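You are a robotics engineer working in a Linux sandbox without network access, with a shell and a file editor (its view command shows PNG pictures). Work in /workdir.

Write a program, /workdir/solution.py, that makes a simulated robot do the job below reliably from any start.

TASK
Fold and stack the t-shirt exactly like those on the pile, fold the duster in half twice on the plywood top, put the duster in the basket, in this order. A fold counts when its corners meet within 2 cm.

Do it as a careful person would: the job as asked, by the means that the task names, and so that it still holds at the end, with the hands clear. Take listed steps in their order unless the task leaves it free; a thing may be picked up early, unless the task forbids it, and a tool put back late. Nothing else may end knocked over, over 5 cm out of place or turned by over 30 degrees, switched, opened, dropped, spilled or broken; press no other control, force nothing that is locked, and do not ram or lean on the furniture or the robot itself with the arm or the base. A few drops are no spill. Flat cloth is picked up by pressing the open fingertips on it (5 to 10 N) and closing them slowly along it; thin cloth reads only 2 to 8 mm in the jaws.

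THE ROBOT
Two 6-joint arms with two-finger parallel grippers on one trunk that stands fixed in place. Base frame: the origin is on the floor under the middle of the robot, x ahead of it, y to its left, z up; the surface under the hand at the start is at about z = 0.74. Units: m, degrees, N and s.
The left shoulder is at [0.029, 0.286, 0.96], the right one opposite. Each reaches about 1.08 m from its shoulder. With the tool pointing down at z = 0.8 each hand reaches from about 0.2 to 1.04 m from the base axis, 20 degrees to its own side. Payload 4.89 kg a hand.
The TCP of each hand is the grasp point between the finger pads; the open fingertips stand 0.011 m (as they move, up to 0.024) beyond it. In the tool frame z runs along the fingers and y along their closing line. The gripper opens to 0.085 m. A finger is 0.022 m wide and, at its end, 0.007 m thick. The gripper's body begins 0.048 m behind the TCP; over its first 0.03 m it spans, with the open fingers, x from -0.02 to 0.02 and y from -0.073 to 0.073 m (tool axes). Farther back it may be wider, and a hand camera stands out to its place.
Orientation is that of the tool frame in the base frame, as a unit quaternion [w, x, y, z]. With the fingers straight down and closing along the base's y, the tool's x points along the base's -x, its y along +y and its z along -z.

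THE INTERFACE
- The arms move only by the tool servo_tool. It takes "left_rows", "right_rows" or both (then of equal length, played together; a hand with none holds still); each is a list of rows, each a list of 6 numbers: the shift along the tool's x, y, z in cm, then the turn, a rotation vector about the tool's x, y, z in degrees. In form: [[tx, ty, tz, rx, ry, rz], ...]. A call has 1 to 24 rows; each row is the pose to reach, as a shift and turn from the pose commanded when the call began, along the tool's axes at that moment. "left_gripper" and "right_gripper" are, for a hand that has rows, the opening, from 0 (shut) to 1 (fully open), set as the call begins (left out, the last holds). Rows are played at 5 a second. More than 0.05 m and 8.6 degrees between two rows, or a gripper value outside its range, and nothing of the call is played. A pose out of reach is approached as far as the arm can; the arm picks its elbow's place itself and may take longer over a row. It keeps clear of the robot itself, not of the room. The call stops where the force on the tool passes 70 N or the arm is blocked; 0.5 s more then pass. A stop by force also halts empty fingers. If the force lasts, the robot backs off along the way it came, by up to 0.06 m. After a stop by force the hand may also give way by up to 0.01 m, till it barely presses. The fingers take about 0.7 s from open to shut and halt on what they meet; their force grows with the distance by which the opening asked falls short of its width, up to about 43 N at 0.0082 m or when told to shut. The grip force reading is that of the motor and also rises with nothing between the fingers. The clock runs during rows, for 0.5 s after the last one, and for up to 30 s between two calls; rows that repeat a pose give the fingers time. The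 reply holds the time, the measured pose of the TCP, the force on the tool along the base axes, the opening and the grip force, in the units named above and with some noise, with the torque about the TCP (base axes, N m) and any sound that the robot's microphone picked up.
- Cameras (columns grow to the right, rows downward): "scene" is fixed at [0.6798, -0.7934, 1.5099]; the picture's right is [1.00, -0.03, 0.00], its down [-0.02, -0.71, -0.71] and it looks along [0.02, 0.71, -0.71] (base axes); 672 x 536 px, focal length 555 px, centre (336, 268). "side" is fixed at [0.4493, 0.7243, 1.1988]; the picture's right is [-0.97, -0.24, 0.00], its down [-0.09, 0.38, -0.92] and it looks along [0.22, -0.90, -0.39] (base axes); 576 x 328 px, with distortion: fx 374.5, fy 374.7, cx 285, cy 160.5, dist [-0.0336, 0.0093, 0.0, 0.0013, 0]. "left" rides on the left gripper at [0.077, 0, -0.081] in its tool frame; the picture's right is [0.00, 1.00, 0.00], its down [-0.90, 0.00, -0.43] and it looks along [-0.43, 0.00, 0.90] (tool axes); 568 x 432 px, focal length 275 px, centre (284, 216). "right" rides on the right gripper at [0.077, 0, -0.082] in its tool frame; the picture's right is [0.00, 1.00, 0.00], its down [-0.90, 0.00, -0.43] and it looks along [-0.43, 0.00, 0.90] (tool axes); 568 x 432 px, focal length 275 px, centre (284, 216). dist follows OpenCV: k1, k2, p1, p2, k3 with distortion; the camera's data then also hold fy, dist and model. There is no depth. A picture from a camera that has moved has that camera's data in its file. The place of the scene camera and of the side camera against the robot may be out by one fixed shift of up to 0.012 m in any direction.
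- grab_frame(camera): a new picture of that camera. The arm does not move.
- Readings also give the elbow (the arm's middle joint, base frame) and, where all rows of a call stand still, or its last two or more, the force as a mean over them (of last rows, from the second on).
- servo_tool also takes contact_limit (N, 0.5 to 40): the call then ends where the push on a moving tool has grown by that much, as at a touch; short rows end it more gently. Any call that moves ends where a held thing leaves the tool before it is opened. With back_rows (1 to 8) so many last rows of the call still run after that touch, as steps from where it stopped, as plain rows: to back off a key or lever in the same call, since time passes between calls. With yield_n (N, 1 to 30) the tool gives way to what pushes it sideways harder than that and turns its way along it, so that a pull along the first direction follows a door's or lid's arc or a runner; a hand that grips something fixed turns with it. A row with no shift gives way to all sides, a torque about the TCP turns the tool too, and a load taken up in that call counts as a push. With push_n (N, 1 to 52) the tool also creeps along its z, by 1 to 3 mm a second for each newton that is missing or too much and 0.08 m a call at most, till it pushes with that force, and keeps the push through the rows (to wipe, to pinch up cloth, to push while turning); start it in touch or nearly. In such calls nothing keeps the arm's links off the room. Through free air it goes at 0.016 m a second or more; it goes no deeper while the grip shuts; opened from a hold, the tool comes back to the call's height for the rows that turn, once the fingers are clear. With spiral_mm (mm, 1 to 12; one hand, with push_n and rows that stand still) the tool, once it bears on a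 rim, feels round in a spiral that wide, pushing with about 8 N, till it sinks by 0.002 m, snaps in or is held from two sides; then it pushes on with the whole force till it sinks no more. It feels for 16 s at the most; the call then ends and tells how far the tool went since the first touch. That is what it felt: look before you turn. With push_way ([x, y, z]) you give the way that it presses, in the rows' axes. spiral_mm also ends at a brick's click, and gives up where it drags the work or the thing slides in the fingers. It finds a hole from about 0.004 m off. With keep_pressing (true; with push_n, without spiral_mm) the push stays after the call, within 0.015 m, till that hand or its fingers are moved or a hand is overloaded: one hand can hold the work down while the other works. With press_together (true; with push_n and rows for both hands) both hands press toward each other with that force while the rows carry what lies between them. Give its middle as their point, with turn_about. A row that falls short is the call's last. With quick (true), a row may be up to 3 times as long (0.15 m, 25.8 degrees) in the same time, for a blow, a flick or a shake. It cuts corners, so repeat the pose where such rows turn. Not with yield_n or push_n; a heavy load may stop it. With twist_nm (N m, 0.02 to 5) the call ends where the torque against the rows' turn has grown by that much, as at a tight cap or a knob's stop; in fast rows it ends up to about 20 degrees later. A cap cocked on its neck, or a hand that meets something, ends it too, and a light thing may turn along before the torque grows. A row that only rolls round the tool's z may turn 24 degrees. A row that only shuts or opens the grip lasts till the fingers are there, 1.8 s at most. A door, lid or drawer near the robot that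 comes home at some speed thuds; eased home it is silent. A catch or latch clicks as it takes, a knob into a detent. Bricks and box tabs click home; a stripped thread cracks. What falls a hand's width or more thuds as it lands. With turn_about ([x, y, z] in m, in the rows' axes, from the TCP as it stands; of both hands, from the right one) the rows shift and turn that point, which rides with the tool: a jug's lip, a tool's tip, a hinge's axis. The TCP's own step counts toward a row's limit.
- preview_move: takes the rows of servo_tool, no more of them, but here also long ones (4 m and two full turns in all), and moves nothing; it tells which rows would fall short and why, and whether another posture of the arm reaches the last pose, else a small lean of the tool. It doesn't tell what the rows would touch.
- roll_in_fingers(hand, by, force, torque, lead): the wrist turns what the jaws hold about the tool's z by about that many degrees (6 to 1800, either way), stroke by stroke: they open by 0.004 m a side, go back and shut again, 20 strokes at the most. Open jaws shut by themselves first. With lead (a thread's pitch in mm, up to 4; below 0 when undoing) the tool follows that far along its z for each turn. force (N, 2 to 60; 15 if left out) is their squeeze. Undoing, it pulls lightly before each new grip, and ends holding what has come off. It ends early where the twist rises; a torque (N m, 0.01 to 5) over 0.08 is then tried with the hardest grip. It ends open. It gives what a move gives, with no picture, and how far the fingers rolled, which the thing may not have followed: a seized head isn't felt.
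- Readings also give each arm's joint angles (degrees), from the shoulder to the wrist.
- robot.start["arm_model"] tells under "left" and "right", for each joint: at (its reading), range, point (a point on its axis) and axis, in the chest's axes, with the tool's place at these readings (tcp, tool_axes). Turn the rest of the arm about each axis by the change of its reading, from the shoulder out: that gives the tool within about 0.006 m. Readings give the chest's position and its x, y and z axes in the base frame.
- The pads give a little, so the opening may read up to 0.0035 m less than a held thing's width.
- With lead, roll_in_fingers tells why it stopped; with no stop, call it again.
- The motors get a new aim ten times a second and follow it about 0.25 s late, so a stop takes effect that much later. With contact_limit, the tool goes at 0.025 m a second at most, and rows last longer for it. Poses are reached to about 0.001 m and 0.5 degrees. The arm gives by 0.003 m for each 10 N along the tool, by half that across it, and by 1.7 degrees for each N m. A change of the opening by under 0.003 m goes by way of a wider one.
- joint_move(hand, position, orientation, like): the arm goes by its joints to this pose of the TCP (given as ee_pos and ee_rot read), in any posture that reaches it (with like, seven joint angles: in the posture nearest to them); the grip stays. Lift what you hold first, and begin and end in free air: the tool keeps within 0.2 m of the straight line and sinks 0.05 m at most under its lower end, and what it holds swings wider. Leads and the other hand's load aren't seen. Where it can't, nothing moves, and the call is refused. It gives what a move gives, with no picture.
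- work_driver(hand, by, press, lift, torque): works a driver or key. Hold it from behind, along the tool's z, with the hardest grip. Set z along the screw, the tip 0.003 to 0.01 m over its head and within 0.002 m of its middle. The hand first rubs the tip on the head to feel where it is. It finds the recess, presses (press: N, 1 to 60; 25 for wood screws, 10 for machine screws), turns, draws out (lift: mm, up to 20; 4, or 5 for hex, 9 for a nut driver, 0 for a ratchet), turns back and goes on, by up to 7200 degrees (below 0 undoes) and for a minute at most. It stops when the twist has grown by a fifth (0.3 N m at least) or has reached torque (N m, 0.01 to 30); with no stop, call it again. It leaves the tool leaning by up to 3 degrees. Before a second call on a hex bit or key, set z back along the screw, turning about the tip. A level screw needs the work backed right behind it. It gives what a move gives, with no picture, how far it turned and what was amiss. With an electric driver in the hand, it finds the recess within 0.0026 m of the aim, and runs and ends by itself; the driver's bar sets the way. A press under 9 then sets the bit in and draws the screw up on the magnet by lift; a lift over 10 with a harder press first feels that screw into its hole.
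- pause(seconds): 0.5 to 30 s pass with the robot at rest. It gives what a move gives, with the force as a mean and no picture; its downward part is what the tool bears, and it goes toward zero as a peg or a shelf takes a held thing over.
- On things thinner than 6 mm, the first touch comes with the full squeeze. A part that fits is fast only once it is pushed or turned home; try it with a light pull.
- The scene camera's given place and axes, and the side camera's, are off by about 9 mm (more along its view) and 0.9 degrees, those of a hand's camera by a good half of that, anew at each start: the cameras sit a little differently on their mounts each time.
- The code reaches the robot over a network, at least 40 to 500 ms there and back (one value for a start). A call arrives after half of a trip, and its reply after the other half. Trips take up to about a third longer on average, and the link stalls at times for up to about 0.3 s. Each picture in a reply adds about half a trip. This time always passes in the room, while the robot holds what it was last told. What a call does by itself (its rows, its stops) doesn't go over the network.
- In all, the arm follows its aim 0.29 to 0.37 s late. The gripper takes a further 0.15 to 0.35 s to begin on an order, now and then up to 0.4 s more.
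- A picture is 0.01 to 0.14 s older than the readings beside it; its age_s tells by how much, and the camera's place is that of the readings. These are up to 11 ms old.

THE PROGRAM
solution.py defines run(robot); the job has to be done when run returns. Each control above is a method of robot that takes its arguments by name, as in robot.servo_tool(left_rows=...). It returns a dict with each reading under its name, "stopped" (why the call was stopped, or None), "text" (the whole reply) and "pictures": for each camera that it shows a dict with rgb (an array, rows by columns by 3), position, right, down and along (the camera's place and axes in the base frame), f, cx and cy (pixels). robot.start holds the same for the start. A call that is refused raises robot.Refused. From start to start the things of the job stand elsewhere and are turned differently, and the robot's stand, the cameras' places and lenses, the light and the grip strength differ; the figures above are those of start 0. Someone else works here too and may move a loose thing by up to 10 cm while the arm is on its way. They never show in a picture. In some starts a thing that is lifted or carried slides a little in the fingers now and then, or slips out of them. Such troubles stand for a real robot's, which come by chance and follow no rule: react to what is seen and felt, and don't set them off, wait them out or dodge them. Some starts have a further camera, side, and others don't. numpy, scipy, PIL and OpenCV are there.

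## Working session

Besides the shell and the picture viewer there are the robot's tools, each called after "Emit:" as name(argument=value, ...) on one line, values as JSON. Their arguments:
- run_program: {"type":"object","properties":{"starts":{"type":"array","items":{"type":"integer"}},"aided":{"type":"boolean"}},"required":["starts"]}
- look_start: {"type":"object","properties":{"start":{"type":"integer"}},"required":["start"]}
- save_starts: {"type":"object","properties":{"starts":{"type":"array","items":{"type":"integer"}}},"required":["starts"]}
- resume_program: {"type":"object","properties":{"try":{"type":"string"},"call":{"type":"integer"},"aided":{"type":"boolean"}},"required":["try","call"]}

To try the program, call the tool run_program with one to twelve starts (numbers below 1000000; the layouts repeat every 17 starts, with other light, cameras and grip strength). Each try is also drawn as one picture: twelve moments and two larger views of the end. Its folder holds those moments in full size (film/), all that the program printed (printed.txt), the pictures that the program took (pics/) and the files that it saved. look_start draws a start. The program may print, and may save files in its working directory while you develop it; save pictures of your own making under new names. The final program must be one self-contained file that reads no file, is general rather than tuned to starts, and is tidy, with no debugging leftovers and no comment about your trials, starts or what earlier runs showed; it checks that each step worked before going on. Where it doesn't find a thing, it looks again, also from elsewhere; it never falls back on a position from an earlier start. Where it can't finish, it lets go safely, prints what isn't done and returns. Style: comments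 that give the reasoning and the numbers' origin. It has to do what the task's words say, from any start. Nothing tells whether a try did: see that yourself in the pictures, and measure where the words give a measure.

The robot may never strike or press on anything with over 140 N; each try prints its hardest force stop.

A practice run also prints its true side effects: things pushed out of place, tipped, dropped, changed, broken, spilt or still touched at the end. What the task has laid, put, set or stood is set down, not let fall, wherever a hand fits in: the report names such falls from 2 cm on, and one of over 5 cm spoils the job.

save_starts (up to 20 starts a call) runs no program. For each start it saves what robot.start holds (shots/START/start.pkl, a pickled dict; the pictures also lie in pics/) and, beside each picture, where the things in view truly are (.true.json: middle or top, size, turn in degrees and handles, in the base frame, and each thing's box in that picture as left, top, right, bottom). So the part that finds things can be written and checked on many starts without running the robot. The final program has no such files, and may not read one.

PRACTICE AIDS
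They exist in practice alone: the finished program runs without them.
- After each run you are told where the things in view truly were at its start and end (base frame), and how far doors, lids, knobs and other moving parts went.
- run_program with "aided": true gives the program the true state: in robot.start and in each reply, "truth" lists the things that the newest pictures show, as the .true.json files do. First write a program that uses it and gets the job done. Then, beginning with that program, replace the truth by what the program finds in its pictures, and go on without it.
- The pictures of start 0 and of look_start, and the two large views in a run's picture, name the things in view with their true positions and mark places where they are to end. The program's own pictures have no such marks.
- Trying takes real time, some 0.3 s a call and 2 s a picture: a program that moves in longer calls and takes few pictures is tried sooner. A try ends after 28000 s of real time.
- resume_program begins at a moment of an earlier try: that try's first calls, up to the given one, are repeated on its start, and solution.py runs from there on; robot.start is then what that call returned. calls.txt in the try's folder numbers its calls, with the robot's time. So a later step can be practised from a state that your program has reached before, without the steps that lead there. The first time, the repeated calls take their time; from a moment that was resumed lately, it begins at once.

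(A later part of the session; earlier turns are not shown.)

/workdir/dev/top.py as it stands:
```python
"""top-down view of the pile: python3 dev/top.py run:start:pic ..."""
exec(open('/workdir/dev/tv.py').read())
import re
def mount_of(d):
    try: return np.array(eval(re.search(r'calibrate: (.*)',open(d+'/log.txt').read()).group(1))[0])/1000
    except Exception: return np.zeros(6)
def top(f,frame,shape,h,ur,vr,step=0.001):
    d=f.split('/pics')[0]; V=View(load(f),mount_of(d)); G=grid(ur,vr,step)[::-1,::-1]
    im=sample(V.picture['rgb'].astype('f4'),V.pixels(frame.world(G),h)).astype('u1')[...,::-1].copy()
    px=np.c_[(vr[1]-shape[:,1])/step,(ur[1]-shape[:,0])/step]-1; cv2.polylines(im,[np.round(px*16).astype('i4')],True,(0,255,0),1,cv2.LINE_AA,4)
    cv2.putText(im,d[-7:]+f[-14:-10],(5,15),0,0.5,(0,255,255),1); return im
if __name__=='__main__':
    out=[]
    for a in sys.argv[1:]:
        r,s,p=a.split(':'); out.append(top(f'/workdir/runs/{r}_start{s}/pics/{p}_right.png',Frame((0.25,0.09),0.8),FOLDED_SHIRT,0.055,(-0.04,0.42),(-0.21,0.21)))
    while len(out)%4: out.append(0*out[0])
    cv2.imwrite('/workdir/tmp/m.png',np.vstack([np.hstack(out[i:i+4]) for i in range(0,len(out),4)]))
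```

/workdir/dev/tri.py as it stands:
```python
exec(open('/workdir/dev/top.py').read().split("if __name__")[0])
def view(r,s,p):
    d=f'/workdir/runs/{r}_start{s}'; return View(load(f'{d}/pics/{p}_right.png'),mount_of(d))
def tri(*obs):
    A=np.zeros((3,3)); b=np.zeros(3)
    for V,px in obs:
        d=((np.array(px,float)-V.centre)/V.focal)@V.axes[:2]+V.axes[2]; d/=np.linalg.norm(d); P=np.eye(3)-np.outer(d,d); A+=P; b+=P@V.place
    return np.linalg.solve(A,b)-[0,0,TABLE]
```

```bash
cd /workdir; cat dev/e15.py dev/build.sh dev/proxy.py dev/peek.py dev/watch.py dev/corner.py dev/low.py dev/strips.py; ls runs | tail -20
```

```text
# duster only, with a low close-up of the four open corners
def drag_away(A):
    g=np.array([0.55,-0.74])
    A.go({'right':pose(g,0.15,90)}); A.pinch({'right':pose(g,0,90)},0.04,0,7)
    A.holding=set(); A.go({'right':pose(g+[0,-0.05],0.05,90)},{'right':pose((0.5,-1.1),0.1,90)},step=0.045); A.let_go(0.05,['right'],0.2)
def low_peek(job,robot,hand,target,eye,yaw,off=46):
    d=np.subtract(target,eye); t=np.degrees(np.arctan2(np.hypot(*d[:2]),-d[2]))
    spot=pose(eye,eye[2],yaw,(t-off)*unit(yaw)); spot[:3]-=tool_at(spot)[1].apply([0.077,0,-0.105])
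    try:
        job.arms.go({hand:at_height(spot,spot[2]+0.15)},{hand:spot},rest=2,step=0.045); robot.grab_frame(camera=hand); robot.say('   low'); job.arms.go({hand:at_height(spot,spot[2]+0.15)},step=0.045)
    except Interrupted as e: robot.say('   peek',e)
def experiment(robot):
    J=Job(robot); n=robot.number; G=globals(); A=J.arms
    s1,w,s2=[(3.5,.051,3),(-4.5,.051,-3),(3.5,.051,-3),(-4.5,.051,3),(5,.051,0),(-3,.045,0),(0,.051,0),(3.5,.056,0)][n%8]
    G.update(CORNER_GAP=0.1,DUSTER_LAYER=DUSTER_LAYER._replace(width=w)); robot.say('vary',s1,w,s2)
    old=Job.middle_line
    def line(duster,turn=0):
        f,half=old(duster,turn); return f.shifted((s2 if turn else s1)/1000),half
    Job.middle_line=staticmethod(line)
    def step(self,name,seen,find,act,find_result):
        act(seen); return find_result()
    Job.step=step
    J.eye.calibrate(); drag_away(J.arms)
    J.fold_duster()
    P=J.packet.frame; low_peek(J,robot,'right',(*P.point(0.07,0.05),0.0),(*P.point(0.26,0.05),0.118),P.angle+180)
    J.put_duster_away()
    print('all done')
def run(robot):
    robot=Logged(robot); _watch(robot)
    try: experiment(robot)
    except Exception:
        import traceback; robot.say('      !!',traceback.format_exc()[-900:]); print('crashed, see log')
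#!/bin/bash
# build.sh [dev files...] : solution.py = src + the dev files
cd /workdir; cat src/[a-z]_*.py "$@" > solution.py; python3 -m py_compile solution.py && echo built


import os, time, re
class Logged:
    def __init__(s,robot):
        s.r=robot; s.start=robot.start; s.Refused=robot.Refused; s.f=open('log.txt','w'); s.t0=time.time(); s.n=0; s.truth={}
        m=re.search(r'start(\d+)',os.getcwd()); s.number=int(m.group(1)) if m else 0
    def say(s,*a): s.f.write(' '.join(map(str,a))+'\n'); s.f.flush()
    def __getattr__(s,name):
        def f(**k):
            import inspect
            try: L=getattr(s.r,name)(**k)
            except Exception as e: s.say('      !! refused',name,e); raise
            s.n+=1
            for t in L.get('truth',[]): s.truth[t['name']]=t
            tag='/'.join(f'{x.function}' for x in inspect.stack(0)[1:5][::-1] if x.function not in('call','run','job','<module>'))
            if name=='grab_frame': s.say(f"#{s.n} picture {k['camera']}"); return L
            if name=='preview_move': s.say(f"#{s.n} preview",L['text']); return L
            if k.get('push_n'): tag+=' shut' if k.get('left_gripper',k.get('right_gripper'))==0 else ' push'
            s.say(f"#{s.n} [{time.time()-s.t0:.0f}s t={L['t']:.1f}] {tag}",*[f"| {h[0]} {np.round(L[h+'_ee_pos'],3).tolist()} F{L[h+'_ft_force']} o{L[h+'_opening']}" for h in HANDS if h+'_rows' in k])
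            for l in L['text'].split('\n'):
                if not l.startswith(('left_','right_','chest','t:','left joints','right joints')): s.say('      !!',l,L['left_joint angles'],L['right_joint angles'])
            return L
        return f
PEEK=True

def _watch(robot):
    say=robot.say
    def show(S): return S and f"{np.round(S.frame.origin,3).tolist()} {S.frame.angle:.1f} size {np.round(np.ptp(S.shape,axis=0),3).tolist()} worst {np.round(np.percentile(distance_to(S.shape,S.frame.local(S.edges[S.covers(S.edges,0.04)])),[50,90,100]),3).tolist()}"
    def spy(cls,name,fmt):
        old=getattr(cls,name)
        def new(self,*a,**k):
            r=old(self,*a,**k); say(f'   {name}:',fmt(self,r)); return r
        setattr(cls,name,new)
    spy(Eye,'find',lambda s,r:show(r)); spy(Eye,'find_duster',lambda s,r:r and show(r)+f' gap {r.corner_gap():.3f}'); spy(Eye,'has_moved',lambda s,r:r)
    spy(Eye,'calibrate',lambda s,r:(np.round(1000*s.mount,1).tolist(),round(float(s.orange_level),3)))
    spy(Arms,'pinch',lambda s,r:[s.opening(h) for h in HANDS]); spy(Eye,'has_gone',lambda s,r:r)
    import builtins
    globals()['print']=lambda *a:(say('   PRINT',*a),builtins.print(*a))
    def peek(job,hand,target,eye,yaw):
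        d=np.subtract(target,eye); t=np.degrees(np.arctan2(np.hypot(*d[:2]),-d[2]))
        spot=pose(eye,eye[2],yaw,(t-10)*unit(yaw)); spot[:3]-=tool_at(spot)[1].apply([0.077,0,-0.105])
        try:
            job.arms.go({hand:at_height(spot,spot[2]+0.12)},{hand:spot},rest=2,step=0.045); robot.grab_frame(camera=hand); job.arms.go({hand:at_height(spot,spot[2]+0.12)},step=0.045)
        except Interrupted as e: say('   peek',e)
    globals()['peek']=peek
    old_fold=Job.fold_duster; old_away=Job.put_duster_away
    def fold(self):
        if PEEK and self.pile:
            p=self.pile.frame; peek(self,'right',(*p.point(0.31,-0.14),0.045),(*p.point(0.31,-0.33),0.17),90)
            self.arms.go({'right':pose((0.5,-0.3),0.35,0)},step=0.045); peek(self,'left',(*p.point(0.27,0.14),0.045),(*p.point(0.27,0.33),0.17),-90)
        old_fold(self)
        if PEEK:
            G=self.packet.frame; peek(self,'right',(*G.point(0.06,0),0.0),(*G.point(0.06,-0.2),0.2),G.angle+90)
    Job.fold_duster=fold
    def away(self):
        try: old_away(self)
        finally:
            if PEEK and self.basket:
                G=self.basket.frame; peek(self,'right',(*G.point(0.07,0),0.0),(*G.point(0.07,-0.2),0.22),G.angle+90)
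    Job.put_duster_away=away
    def snap():
        for c in('scene','side'):
            if c in robot.start['pictures']: robot.grab_frame(camera=c)
    old_stack,old_carry=Job.stack,Job.carry
    def carry(self,hold,*st,**k):
        if len(st)==3 and len(st[2])==4:    # the lay on the pile
            mid=(st[0][0],*(0.65*np.r_[st[0][1:],0]+0.35*np.r_[st[1][1:]]))
            old_carry(self,hold,st[0],mid,**k); snap(); old_carry(self,hold,*st[1:],**k)
        else: old_carry(self,hold,*st,**k); snap()
    def stack(self,shirt):
        Job.carry=carry
        try: old_stack(self,shirt)
        finally: Job.carry=old_carry
    if globals().get('SNAP'): Job.stack=stack
    if 'vary' in globals(): vary(robot)
_run=run
def run(robot):
    robot=Logged(robot); _watch(robot)
    try: _run(robot)
    except Exception:
        import traceback; robot.say('      !!',traceback.format_exc()[-600:]); print('crashed, see log')
PEEK=globals().get("PEEK",False)
"""rectified zoom of the packets: python3 dev/corner.py NNN"""
exec(open('/workdir/dev/tri.py').read())
rows=[]
for d in sorted(glob.glob(f'/workdir/runs/{sys.argv[1]}_start*')):
    pics=sorted(f for f in glob.glob(d+'/pics/*.png') if not f.split('/')[-1].startswith('000')); L=open(d+'/log.txt').read().split('\n'); k=-1; row=[]; last=None
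    for i,l in enumerate(L):
        if not re.match(r'#\d+ picture',l): continue
        k+=1; m=re.search(r'find_duster: (\[.*?\]) ([-\d.]+) size \[0\.1[34]',L[i+1])
        if m: last=(k,Frame(eval(m.group(1)),float(m.group(2))))
        elif last and 'peek' in L[i-1] and last[0]==k-1:
            F=last[1]; ims=[]
            for j in (k-1,k):
                V=View(load(pics[j]),mount_of(d)); P=F.world(grid((0.03,0.095),(0.015,0.09),0.0003)[::-1,::-1])
                px=V.pixels(P,0.008 if F.origin[0]>.7 else 0.005).astype('f4'); im=cv2.remap(cv2.imread(pics[j]),px[...,0],px[...,1],cv2.INTER_CUBIC)
                b=im[...,0].astype('f4'); msk=b-im[...,2]>40; lo,hi=np.percentile(b[msk],[1,99]) if msk.any() else (0,255)
                g=np.clip((b-lo)/(hi-lo+1)*200+30,0,255).astype('u1'); im=np.where(msk[...,None],g[...,None],im).astype('u1').copy()
                for t in range(0,250,33): cv2.line(im,(t,0),(t,5),(0,0,255)); cv2.line(im,(0,t),(5,t),(0,0,255))
                cv2.putText(im,d[-3:]+' '+pics[j].split('/')[-1][:3],(8,20),0,0.45,(0,0,255),1); ims.append(im)
            row+=ims
    rows.append(row[:8])
n=max(map(len,rows)); cv2.imwrite('/workdir/tmp/m.png',np.vstack([np.hstack(r+[np.zeros_like(rows[0][0])]*(n-len(r))) for r in rows]))
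"""low close-ups of the packet's far end: python3 dev/low.py NNN"""
import sys,re,glob,cv2,numpy as np
out=[]
for d in sorted(glob.glob(f'/workdir/runs/{sys.argv[1]}_start*')):
    pics=sorted(f for f in glob.glob(d+'/pics/*.png') if not f.split('/')[-1].startswith('000'))
    L=open(d+'/log.txt').read().split('\n'); k=-1
    for i,l in enumerate(L):
        if not re.match(r'#\d+ picture',l): continue
        k+=1
        if L[i+1].strip()=='low':
            im=cv2.imread(pics[k])[::-1,::-1][60:160,204:364]; im=cv2.resize(im,None,fx=4,fy=4,interpolation=cv2.INTER_CUBIC)
            g=cv2.cvtColor(im,cv2.COLOR_BGR2LAB); g[...,0]=cv2.createCLAHE(2,(2,2)).apply(g[...,0]); im=cv2.cvtColor(g,cv2.COLOR_LAB2BGR)
            cv2.putText(im,d[-3:],(3,14),0,0.5,(0,255,255),1); out.append(im)
while len(out)%3: out.append(0*out[0])
cv2.imwrite('/workdir/tmp/m.png',np.vstack([np.hstack(out[i:i+3]) for i in range(0,len(out),3)]))
"""the half-folded strips, rectified: python3 dev/strips.py least_worst NNN..."""
exec(open('/workdir/dev/tri.py').read())
out=[]
for r in sys.argv[2:]:
  for d in sorted(glob.glob(f'/workdir/runs/{r}_start*')):
    pics=sorted(f for f in glob.glob(d+'/pics/*.png') if not f.split('/')[-1].startswith('000'))
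    L=open(d+'/log.txt').read().split('\n'); k=-1
    for i,l in enumerate(L):
        if not re.match(r'#\d+ picture',l): continue
        k+=1; m=re.search(r'find_duster: (\[.*?\]) ([-\d.]+) size \[0\.12.*worst \[.*, (.*?)\]',L[i+1])
        if m:
            if float(m.group(3))>=float(sys.argv[1]):
                im=top(pics[k],Frame(eval(m.group(1)),float(m.group(2))),rectangle(0.124,0.283),0.005,(-0.085,0.075),(-0.16,0.16),0.0005)
                g=cv2.cvtColor(im,cv2.COLOR_BGR2LAB); g[...,0]=cv2.createCLAHE(3,(2,2)).apply(g[...,0]); out.append(cv2.cvtColor(g,cv2.COLOR_LAB2BGR))
            break
while len(out)%3: out.append(0*out[0])
cv2.imwrite('/workdir/tmp/m.png',np.vstack([np.hstack(out[i:i+3]) for i in range(0,len(out),3)]))
030_start442
030_start443
030_start450
030_start474
031_start476
031_start477
031_start478
031_start481
031_start484
031_start485
031_start488
031_start489
032_start496
032_start497
032_start498
032_start499
032_start500
032_start501
032_start502
032_start503
```

```bash
cd /workdir; python3 dev/corner.py 032; cp tmp/m.png tmp/m1.png; python3 dev/low.py 032; cp tmp/m.png tmp/m2.png; for d in runs/032_*; do echo $d; grep -E "vary|pinch:|gap|PRINT" $d/log.txt | cut -c1-170; done
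```

```text
runs/032_start496
vary 3.5 0.051 3
   pinch: [0.0853, 0.0035]
   find_duster: [0.797, 0.102] -3.2 size [0.249, 0.283] worst [0.003, 0.007, 0.009] gap 0.006
   pinch: [0.005, 0.0042]
   pinch: [0.0029, 0.0026]
   find_duster: [0.595, -0.322] 54.6 size [0.124, 0.283] worst [0.005, 0.01, 0.014] gap 0.010
   pinch: [0.0031, 0.0016]
   pinch: [0.0056, 0.0023]
   pinch: [0.0034, 0.0023]
   PRINT crashed, see log
runs/032_start497
vary -4.5 0.051 -3
   pinch: [0.0853, 0.0024]
   find_duster: [0.823, 0.065] 1.5 size [0.249, 0.283] worst [0.003, 0.008, 0.009] gap 0.011
   pinch: [0.0032, 0.0027]
   find_duster: [0.586, -0.319] 59.7 size [0.125, 0.283] worst [0.003, 0.005, 0.005] gap 0.000
   pinch: [0.0032, 0.0033]
   pinch: [0.0046, 0.0033]
   find_duster: [0.578, -0.296] -30.4 size [0.142, 0.125] worst [0.002, 0.007, 0.016] gap 0.006
   pinch: [0.0033, 0.0036]
   find_duster: [0.801, 0.077] 10.7 size [0.142, 0.125] worst [0.006, 0.018, 0.031] gap 0.030
   PRINT all done
runs/032_start498
vary 3.5 0.051 -3
   pinch: [0.0854, 0.0033]
   find_duster: [0.828, 0.068] -4.4 size [0.248, 0.283] worst [0.003, 0.007, 0.008] gap 0.005
   pinch: [0.0024, 0.0023]
   find_duster: [0.586, -0.321] 58.9 size [0.124, 0.283] worst [0.003, 0.007, 0.008] gap 0.000
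   pinch: [0.0066, 0.0036]
   find_duster: [0.58, -0.294] -31.2 size [0.142, 0.124] worst [0.001, 0.003, 0.005] gap 0.004
   pinch: [0.0053, 0.0038]
   find_duster: [0.818, 0.075] -2.7 size [0.142, 0.124] worst [0.001, 0.004, 0.005] gap 0.008
   PRINT all done
runs/032_start499
vary -4.5 0.051 3
   pinch: [0.0849, 0.0046]
   find_duster: [0.821, 0.067] -3.2 size [0.247, 0.284] worst [0.003, 0.008, 0.01] gap 0.012
   pinch: [0.0028, 0.0026]
   find_duster: [0.586, -0.319] 59.6 size [0.123, 0.284] worst [0.002, 0.005, 0.006] gap 0.001
   pinch: [0.0079, 0.0042]
   find_duster: [0.58, -0.294] -31.6 size [0.142, 0.123] worst [0.002, 0.003, 0.005] gap 0.008
   pinch: [0.0063, 0.0051]
   find_duster: [0.808, 0.072] -2.0 size [0.142, 0.123] worst [0.002, 0.003, 0.005] gap 0.008
   PRINT all done
runs/032_start500
vary 5 0.051 0
   pinch: [0.0852, 0.0036]
   find_duster: [0.834, 0.076] -8.2 size [0.248, 0.283] worst [0.002, 0.007, 0.008] gap 0.007
   pinch: [0.0025, 0.0023]
   find_duster: [0.586, -0.32] 59.1 size [0.124, 0.283] worst [0.002, 0.006, 0.008] gap 0.002
   pinch: [0.006, 0.0032]
   find_duster: [0.582, -0.295] -29.3 size [0.141, 0.124] worst [0.002, 0.005, 0.006] gap 0.008
   pinch: [0.0051, 0.0038]
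   find_duster: [0.826, 0.079] -4.9 size [0.141, 0.124] worst [0.001, 0.004, 0.005] gap 0.009
   PRINT all done
runs/032_start501
vary -3 0.045 0
   pinch: [0.085, 0.0067]
   find_duster: [0.854, 0.064] 2.4 size [0.248, 0.284] worst [0.002, 0.007, 0.009] gap 0.010
   pinch: [0.0027, 0.0027]
   find_duster: [0.588, -0.321] 59.7 size [0.124, 0.284] worst [0.003, 0.006, 0.009] gap 0.005
   pinch: [0.0031, 0.0055]
   pinch: [0.0052, 0.0028]
   find_duster: [0.575, -0.284] -18.7 size [0.142, 0.124] worst [0.003, 0.006, 0.009] gap 0.009
   pinch: [0.0022, 0.0042]
   find_duster: [0.838, 0.066] 5.3 size [0.142, 0.124] worst [0.003, 0.014, 0.025] gap 0.023
   PRINT all done
runs/032_start502
vary 0 0.051 0
   pinch: [0.0852, 0.0022]
   find_duster: [0.808, 0.103] -3.2 size [0.25, 0.283] worst [0.003, 0.008, 0.009] gap 0.010
   pinch: [0.0033, 0.0025]
   find_duster: [0.588, -0.323] 59.0 size [0.125, 0.283] worst [0.002, 0.007, 0.008] gap 0.001
   pinch: [0.0061, 0.0036]
   find_duster: [0.578, -0.295] -33.0 size [0.142, 0.125] worst [0.002, 0.003, 0.004] gap 0.008
   pinch: [0.0059, 0.004]
   find_duster: [0.798, 0.099] -2.6 size [0.142, 0.125] worst [0.001, 0.004, 0.006] gap 0.010
   PRINT all done
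runs/032_start503
vary 3.5 0.056 0
   pinch: [0.0852, 0.0039]
   find_duster: [0.829, 0.07] 5.0 size [0.248, 0.283] worst [0.003, 0.007, 0.008] gap 0.007
   pinch: [0.0027, 0.003]
   find_duster: [0.588, -0.32] 59.4 size [0.124, 0.283] worst [0.002, 0.004, 0.006] gap 0.001
   pinch: [0.0065, 0.0065]
   find_duster: [0.581, -0.294] -30.6 size [0.141, 0.124] worst [0.002, 0.004, 0.006] gap 0.010
   pinch: [0.0057, 0.0043]
   find_duster: [0.818, 0.068] 4.8 size [0.141, 0.124] worst [0.002, 0.003, 0.006] gap 0.010
   PRINT all doneTraceback (most recent call last):
  File "/workdir/dev/corner.py", line 21, in <module>
    n=max(map(len,rows)); cv2.imwrite('/workdir/tmp/m.png',np.vstack([np.hstack(r+[np.zeros_like(rows[0][0])]*(n-len(r))) for r in rows]))
                                                                                                 ~~~~~~~^^^
IndexError: list index out of range
```

View /workdir/tmp/m1.png

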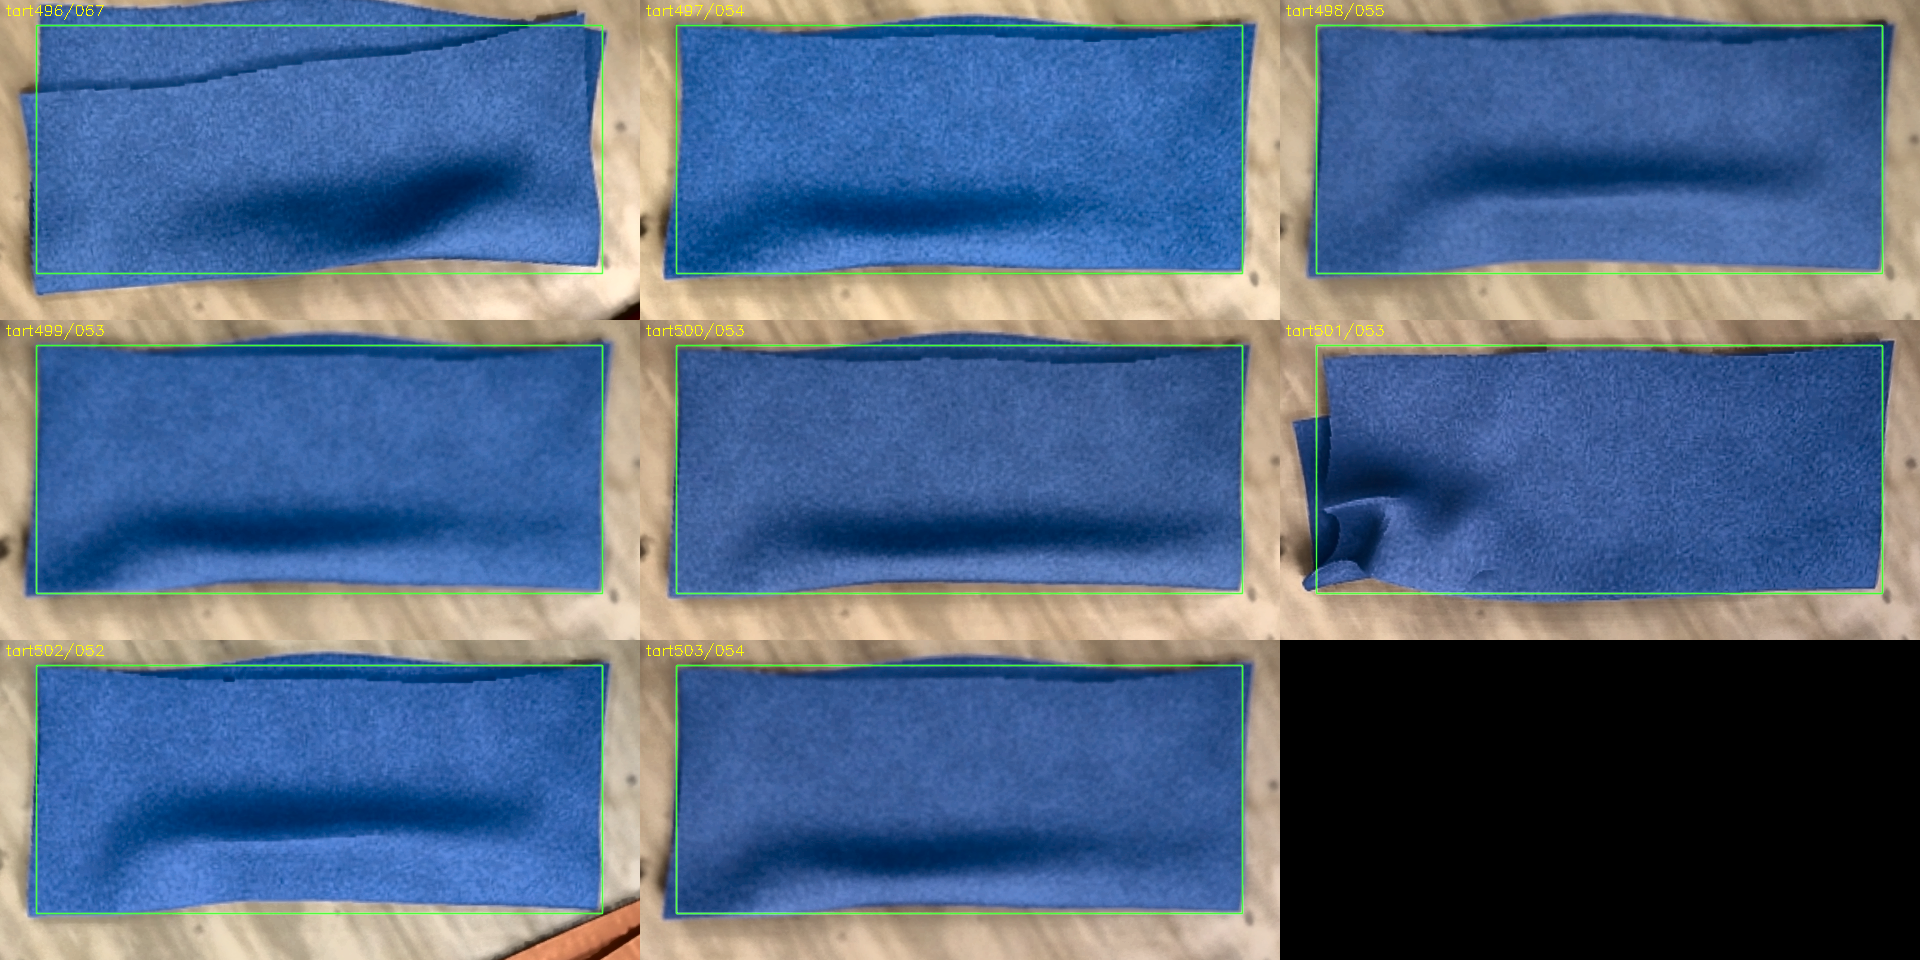

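```bash
cd /workdir; sed -i 's/    rows.append(row\[:8\])/    if row: rows.append(row[:8])/' dev/corner.py; python3 dev/corner.py 032; python3 - <<'E'
import cv2,numpy as np
im=cv2.imread('/workdir/tmp/m.png'); print(im.shape)
h=im.shape[0]//7
rows=[im[i*h:(i+1)*h] for i in range(7)]+[0*im[:h]]
cv2.imwrite('/workdir/tmp/m1.png',np.vstack([np.hstack(rows[i:i+2]) for i in range(0,8,2)]))
E
```

```text
(1519, 1000, 3)
```

View /workdir/tmp/m1.png

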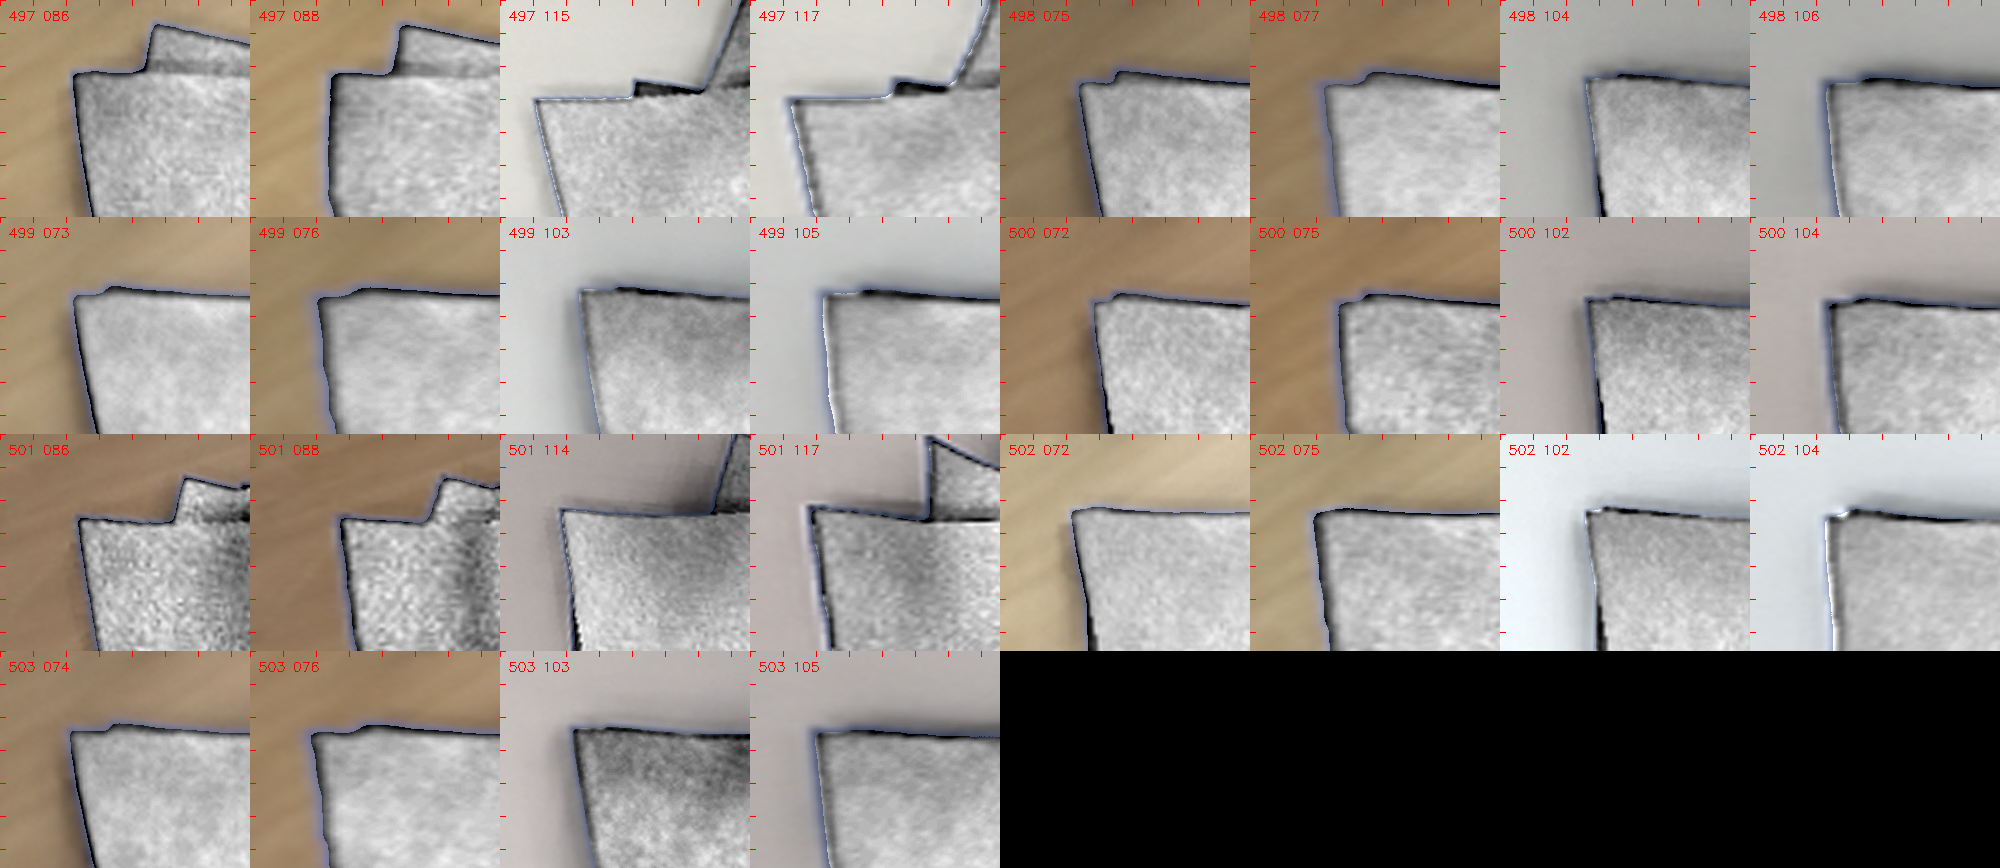

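View /workdir/tmp/m2.png

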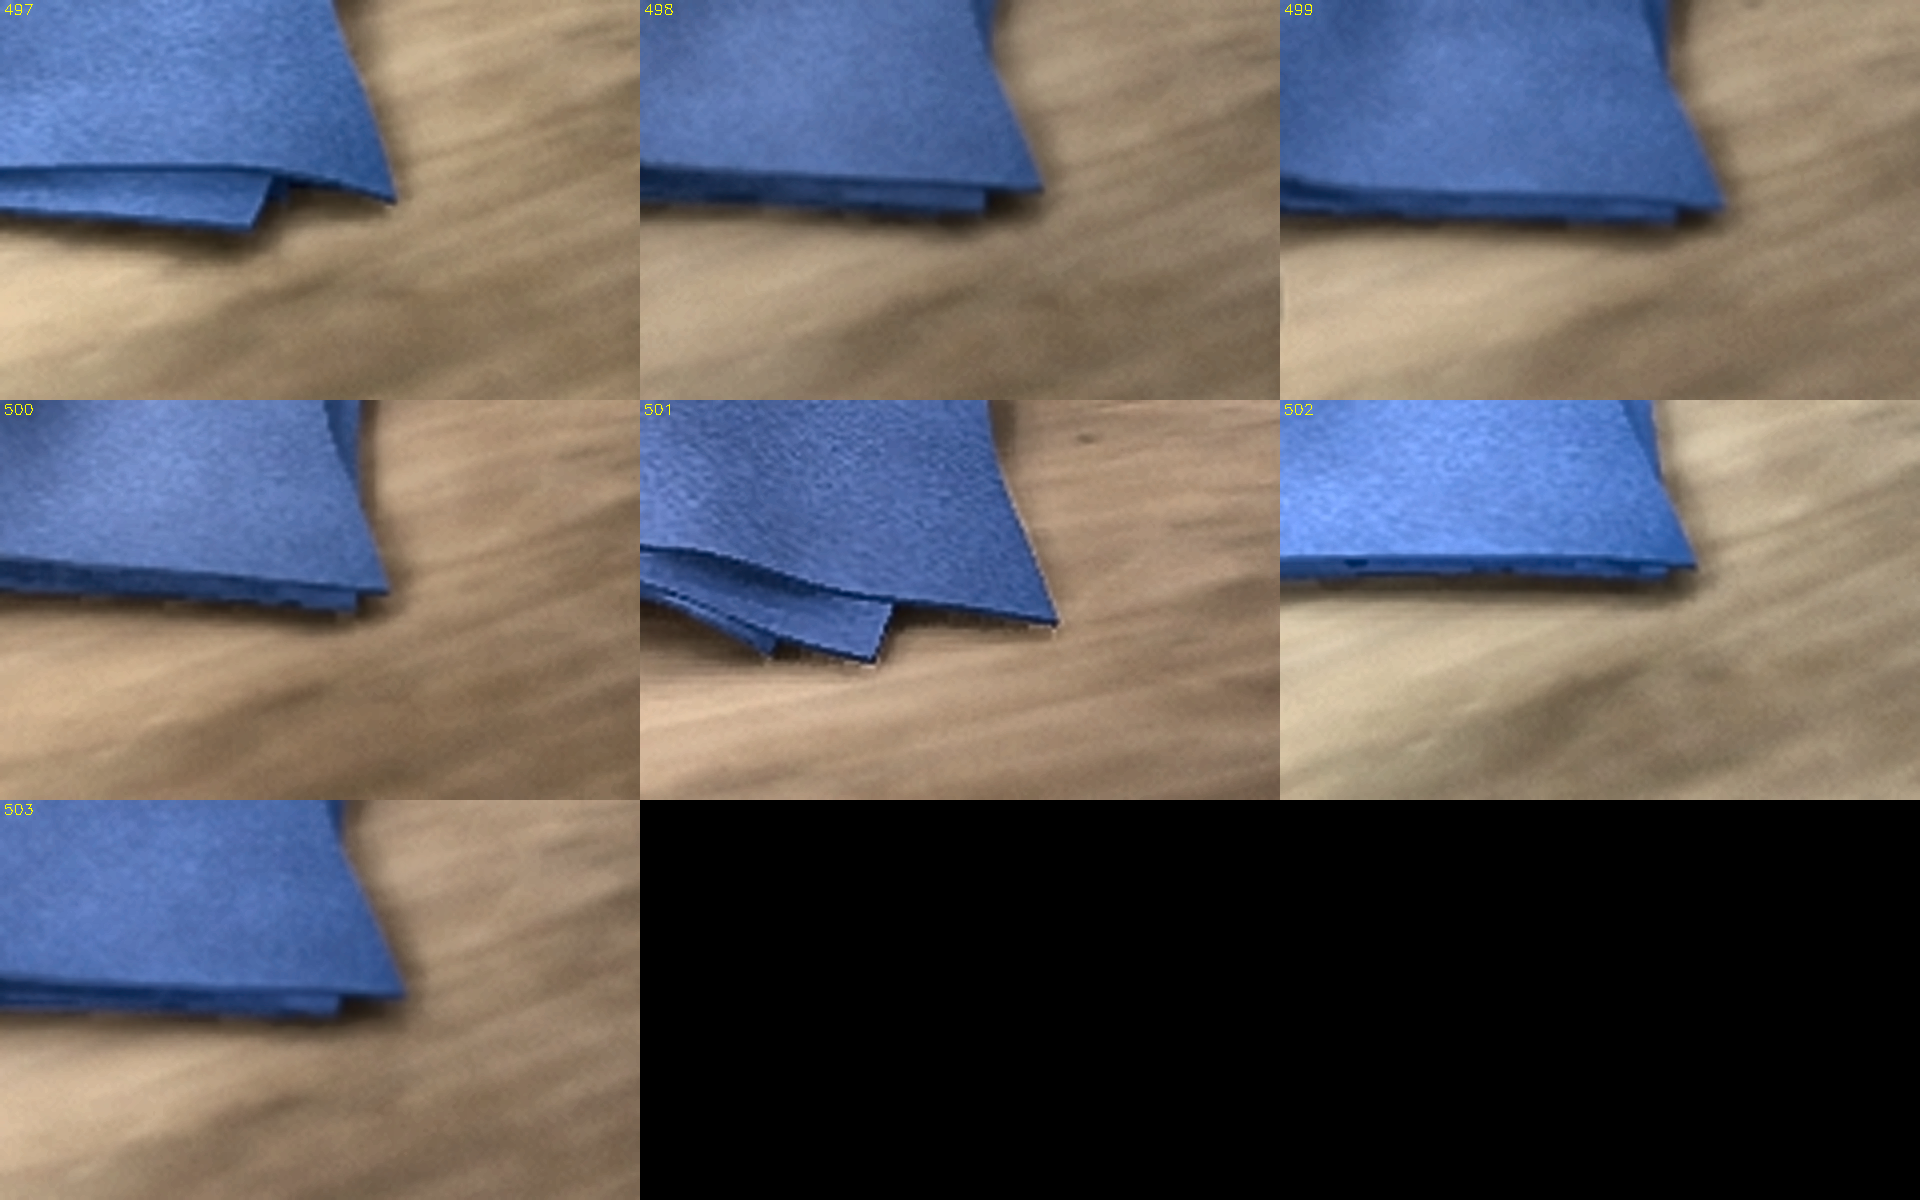

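```bash
cd /workdir; cat dev/tri.py; cat dev/where2.py; for d in runs/02[5-9]_* runs/03*; do echo -n "$(basename $d): "; grep -E "   pinch:|size \[0\.(24|25|12|13|14)" $d/log.txt | sed -E 's/.*size \[(0\.[0-9]{2}).*gap (.*)/<\1 \2>/; s/.*size \[(0\.[0-9]{2}).*/<\1>/; s/   pinch: //; s/0\.00/./g' | tr '\n' ' ' | sed -E 's/^.*<0\.2[45][^>]*>//' | cut -c1-200; echo; done
```

```text
exec(open('/workdir/dev/top.py').read().split("if __name__")[0])
def view(r,s,p):
    d=f'/workdir/runs/{r}_start{s}'; return View(load(f'{d}/pics/{p}_right.png'),mount_of(d))
def tri(*obs):
    A=np.zeros((3,3)); b=np.zeros(3)
    for V,px in obs:
        d=((np.array(px,float)-V.centre)/V.focal)@V.axes[:2]+V.axes[2]; d/=np.linalg.norm(d); P=np.eye(3)-np.outer(d,d); A+=P; b+=P@V.place
    return np.linalg.solve(A,b)-[0,0,TABLE]
"""second-fold pinch positions in the strip's own frame: python3 dev/where2.py NNN..."""
exec(open('/workdir/dev/tri.py').read())
ref=None
for d in [d for r in sys.argv[1:] for d in sorted(glob.glob(f'/workdir/runs/{r}_start*'))]:
    pics=sorted(f for f in glob.glob(d+'/pics/*.png') if not f.split('/')[-1].startswith('000'))
    L=open(d+'/log.txt').read().split('\n'); k=-1; F=None; o=None; gap=''
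    for i,l in enumerate(L):
        if re.match(r'#\d+ picture',l):
            k+=1; m=re.search(r'find_duster: (\[.*?\]) ([-\d.]+) size \[(0\.14|0\.12).*worst (\[.*)',L[i+1])
            if m and m.group(3)=='0.12' and F is None:
                V=View(load(pics[k]),mount_of(d)); rim=rims_of(V,Eye.blue(V),0.007)[0][0]; F=Frame(eval(m.group(1)),float(m.group(2))); w=m.group(4)
                if ref is None: ref=F.local(rim); tree=cKDTree(along(ref,0.0003))
                x=least_squares(lambda t:tree.query(Frame(t[:2],100*t[2]).local(rim))[0],np.r_[F.origin,F.angle/100],x_scale=0.001,method='lm').x
                G=Frame(x[:2],100*x[2]-90); last=None
            elif m and m.group(3)=='0.14': gap=m.group(4); break
        if F is not None and o is None and ' shut ' in l:
            P=np.array([eval(p) for p in re.findall(r'[lr] (\[[^]]*\]) F',l)]); o=re.findall(r'o(0\.\d+)',l)
            w0=re.findall(r'o(0\.\d+)',L[i-2])
    if o and len(P)==2: print(d[-12:],np.round(1000*G.local(P[:,:2]),1).tolist(),w0[0][:5],o,w.split(']')[0][-5:],gap)
025_start412:  [.28, .27] <0.12 .1> [.73, .33] <0.14 .5> [.6, .39] <0.14 0.011> 

025_start413:  [.25, .26] <0.12 .2> [.73, .42] <0.14 0.011> [.53, .42] <0.14 0.012> 

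025_start414:  [.25, .27] <0.12 .0> [.7, .57] <0.14 .7> [.38, .37] <0.14 0.016> 

025_start415:  [.31, .26] <0.12 .1> [.47, .47] <0.14 .7> [.47, .38] <0.14 0.012> 

026_start416:  [.23, .22] <0.12 .2> [.67, .39] <0.14 0.011> [.6, .47] <0.14 .9> <0.14 .9> [.56, .44] <0.14 .6> [.56, .45] <0.14 0.012> 

026_start417:  [.31, .24] <0.12 .2> [.57, .44] <0.14 .8> [.57, .42] <0.14 .9> <0.14 .9> [.56, .42] <0.14 .9> [.26, .44] <0.14 0.012> 

026_start418:  [.26, .27] <0.12 .1> [.79, .52] <0.14 0.010> [.62, .44] <0.14 .9> <0.14 .9> [.43, .42] <0.14 .5> [.55, .43] <0.14 0.010> 

026_start419:  [.23, .27] <0.12 .1> [.72, .49] <0.14 .8> [.65, .45] <0.14 .8> <0.14 0.010> [0.012, .39] <0.14 0.010> [.73, .41] <0.14 0.010> 

027_start420:  [.3, .24] <0.12 .2> [.72, .46] <0.14 .4> [.69, .43] <0.14 .9> <0.14 0.010> [.59, .42] <0.14 0.012> 

027_start421:  [.27, .3] <0.12 .1> [.79, .43] <0.14 .9> [.61, .46] <0.14 .9> <0.14 .7> [.57, .43] <0.14 0.010> 

027_start422:  [.25, .32] <0.12 .2> [.58, .38] <0.14 0.017> [.4, .42] <0.14 0.026> <0.14 0.025> [.37, .35] <0.14 0.039> 

027_start423:  [.23, .32] <0.12 .1> [.55, .52] <0.14 0.037> [.32, .43] <0.14 0.054> <0.14 0.052> [.25, .4] <0.14 0.041> 

028_start422:  [.3, .27] <0.12 .1> [.67, .64] <0.14 0.014> 

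028_start423:  [.19, .29] <0.12 .0> [.63, .6] <0.14 0.020> 

028_start424:  [.21, .24] <0.12 .2> [.71, .46] <0.14 .9> 

028_start425:  [.25, .28] <0.12 .2> [.72, .36] <0.14 0.022> 

029_start440:  [.35, .3] [.27, .3] <0.12 .1> [.79, .53] [.76, .53] <0.14 .8> 

029_start441:  [.28, .24] [.23, .24] <0.12 .1> [.63, .62] [.72, .62] <0.14 .4> 

029_start457:  [.31, .26] [.24, .3] <0.12 .0> [.68, .4] [.72, .53] <0.14 .8> 

029_start458:  [.24, .28] [.25, .26] <0.12 .0> [.69, .66] [.73, .35] <0.14 .8> 

030_start442:  [.26, .26] <0.12 .0> [.75, .34] <0.14 .8> [.6, .46] <0.14 .7> 

030_start443:  [.32, .25] <0.12 .2> [.65, .7] <0.14 .6> [.58, .49] <0.14 0.011> 

030_start450:  [.3, .27] <0.12 .3> [.7, .65] <0.14 .3> [.53, .39] <0.14 0.012> 

030_start474:  [.22, .31] <0.12 .2> [.61, .35] <0.14 .4> [.58, .42] <0.14 .8> 

031_start476:  [.28, .22] <0.12 .1> [.59, .39] <0.14 .9> [.63, .4] <0.14 .9> 

031_start477:  [.3, .23] <0.12 .9> [.42, .51] <0.14 0.013> [.45, .37] <0.14 0.027> 

031_start478:  [.26, .23] <0.12 .8> [.25, 0.0115] [.95, 0.01] [.9, .81] <0.12 0.022> [.32, .53] [.33, .53] [.29, .53] <0.12 0.047> [.28, .48] [.29, .48] [.34, .48] <0.12 0.057> [.58, .33] [.32, .33] [.32, .33] <0.1

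031_start481:  [.28, .28] <0.12 .3> [.71, .39] <0.14 0.017> [.46, .59] <0.14 0.013> 

031_start484:  [.28, .18] <0.12 .1> [.52, .29] <0.14 .3> [.51, .33] <0.14 .8> 

031_start485:  [.28, .25] <0.12 .1> [.72, .4] <0.14 .7> [.69, .48] <0.14 0.012> 

031_start488:  [.31, .23] <0.12 0.010> [.26, .34] [.36, .34] [0.0132, .34] <0.12 .9> [0.0136, .35] [0.0132, .35] [0.0133, .35] <0.12 0.012> [0.0131, .53] [0.0131, .53] [0.0129, .53] <0.12 0.026> [0.0131, .47] [.98,

031_start489:  [.28, .28] <0.12 .3> [.48, .34] <0.14 .4> [.36, .37] <0.14 0.018> 

032_start496:  [.5, .42] [.29, .26] <0.12 0.010> [.31, .16] [.56, .23] [.34, .23] 

032_start497:  [.32, .27] <0.12 .0> [.32, .33] [.46, .33] <0.14 .6> [.33, .36] <0.14 0.030> 

032_start498:  [.24, .23] <0.12 .0> [.66, .36] <0.14 .4> [.53, .38] <0.14 .8> 

032_start499:  [.28, .26] <0.12 .1> [.79, .42] <0.14 .8> [.63, .51] <0.14 .8> 

032_start500:  [.25, .23] <0.12 .2> [.6, .32] <0.14 .8> [.51, .38] <0.14 .9> 

032_start501:  [.27, .27] <0.12 .5> [.31, .55] [.52, .28] <0.14 .9> [.22, .42] <0.14 0.023> 

032_start502:  [.33, .25] <0.12 .1> [.61, .36] <0.14 .8> [.59, .4] <0.14 0.010> 

032_start503:  [.27, .3] <0.12 .1> [.65, .65] <0.14 0.010> [.57, .43] <0.14 0.010> 
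```

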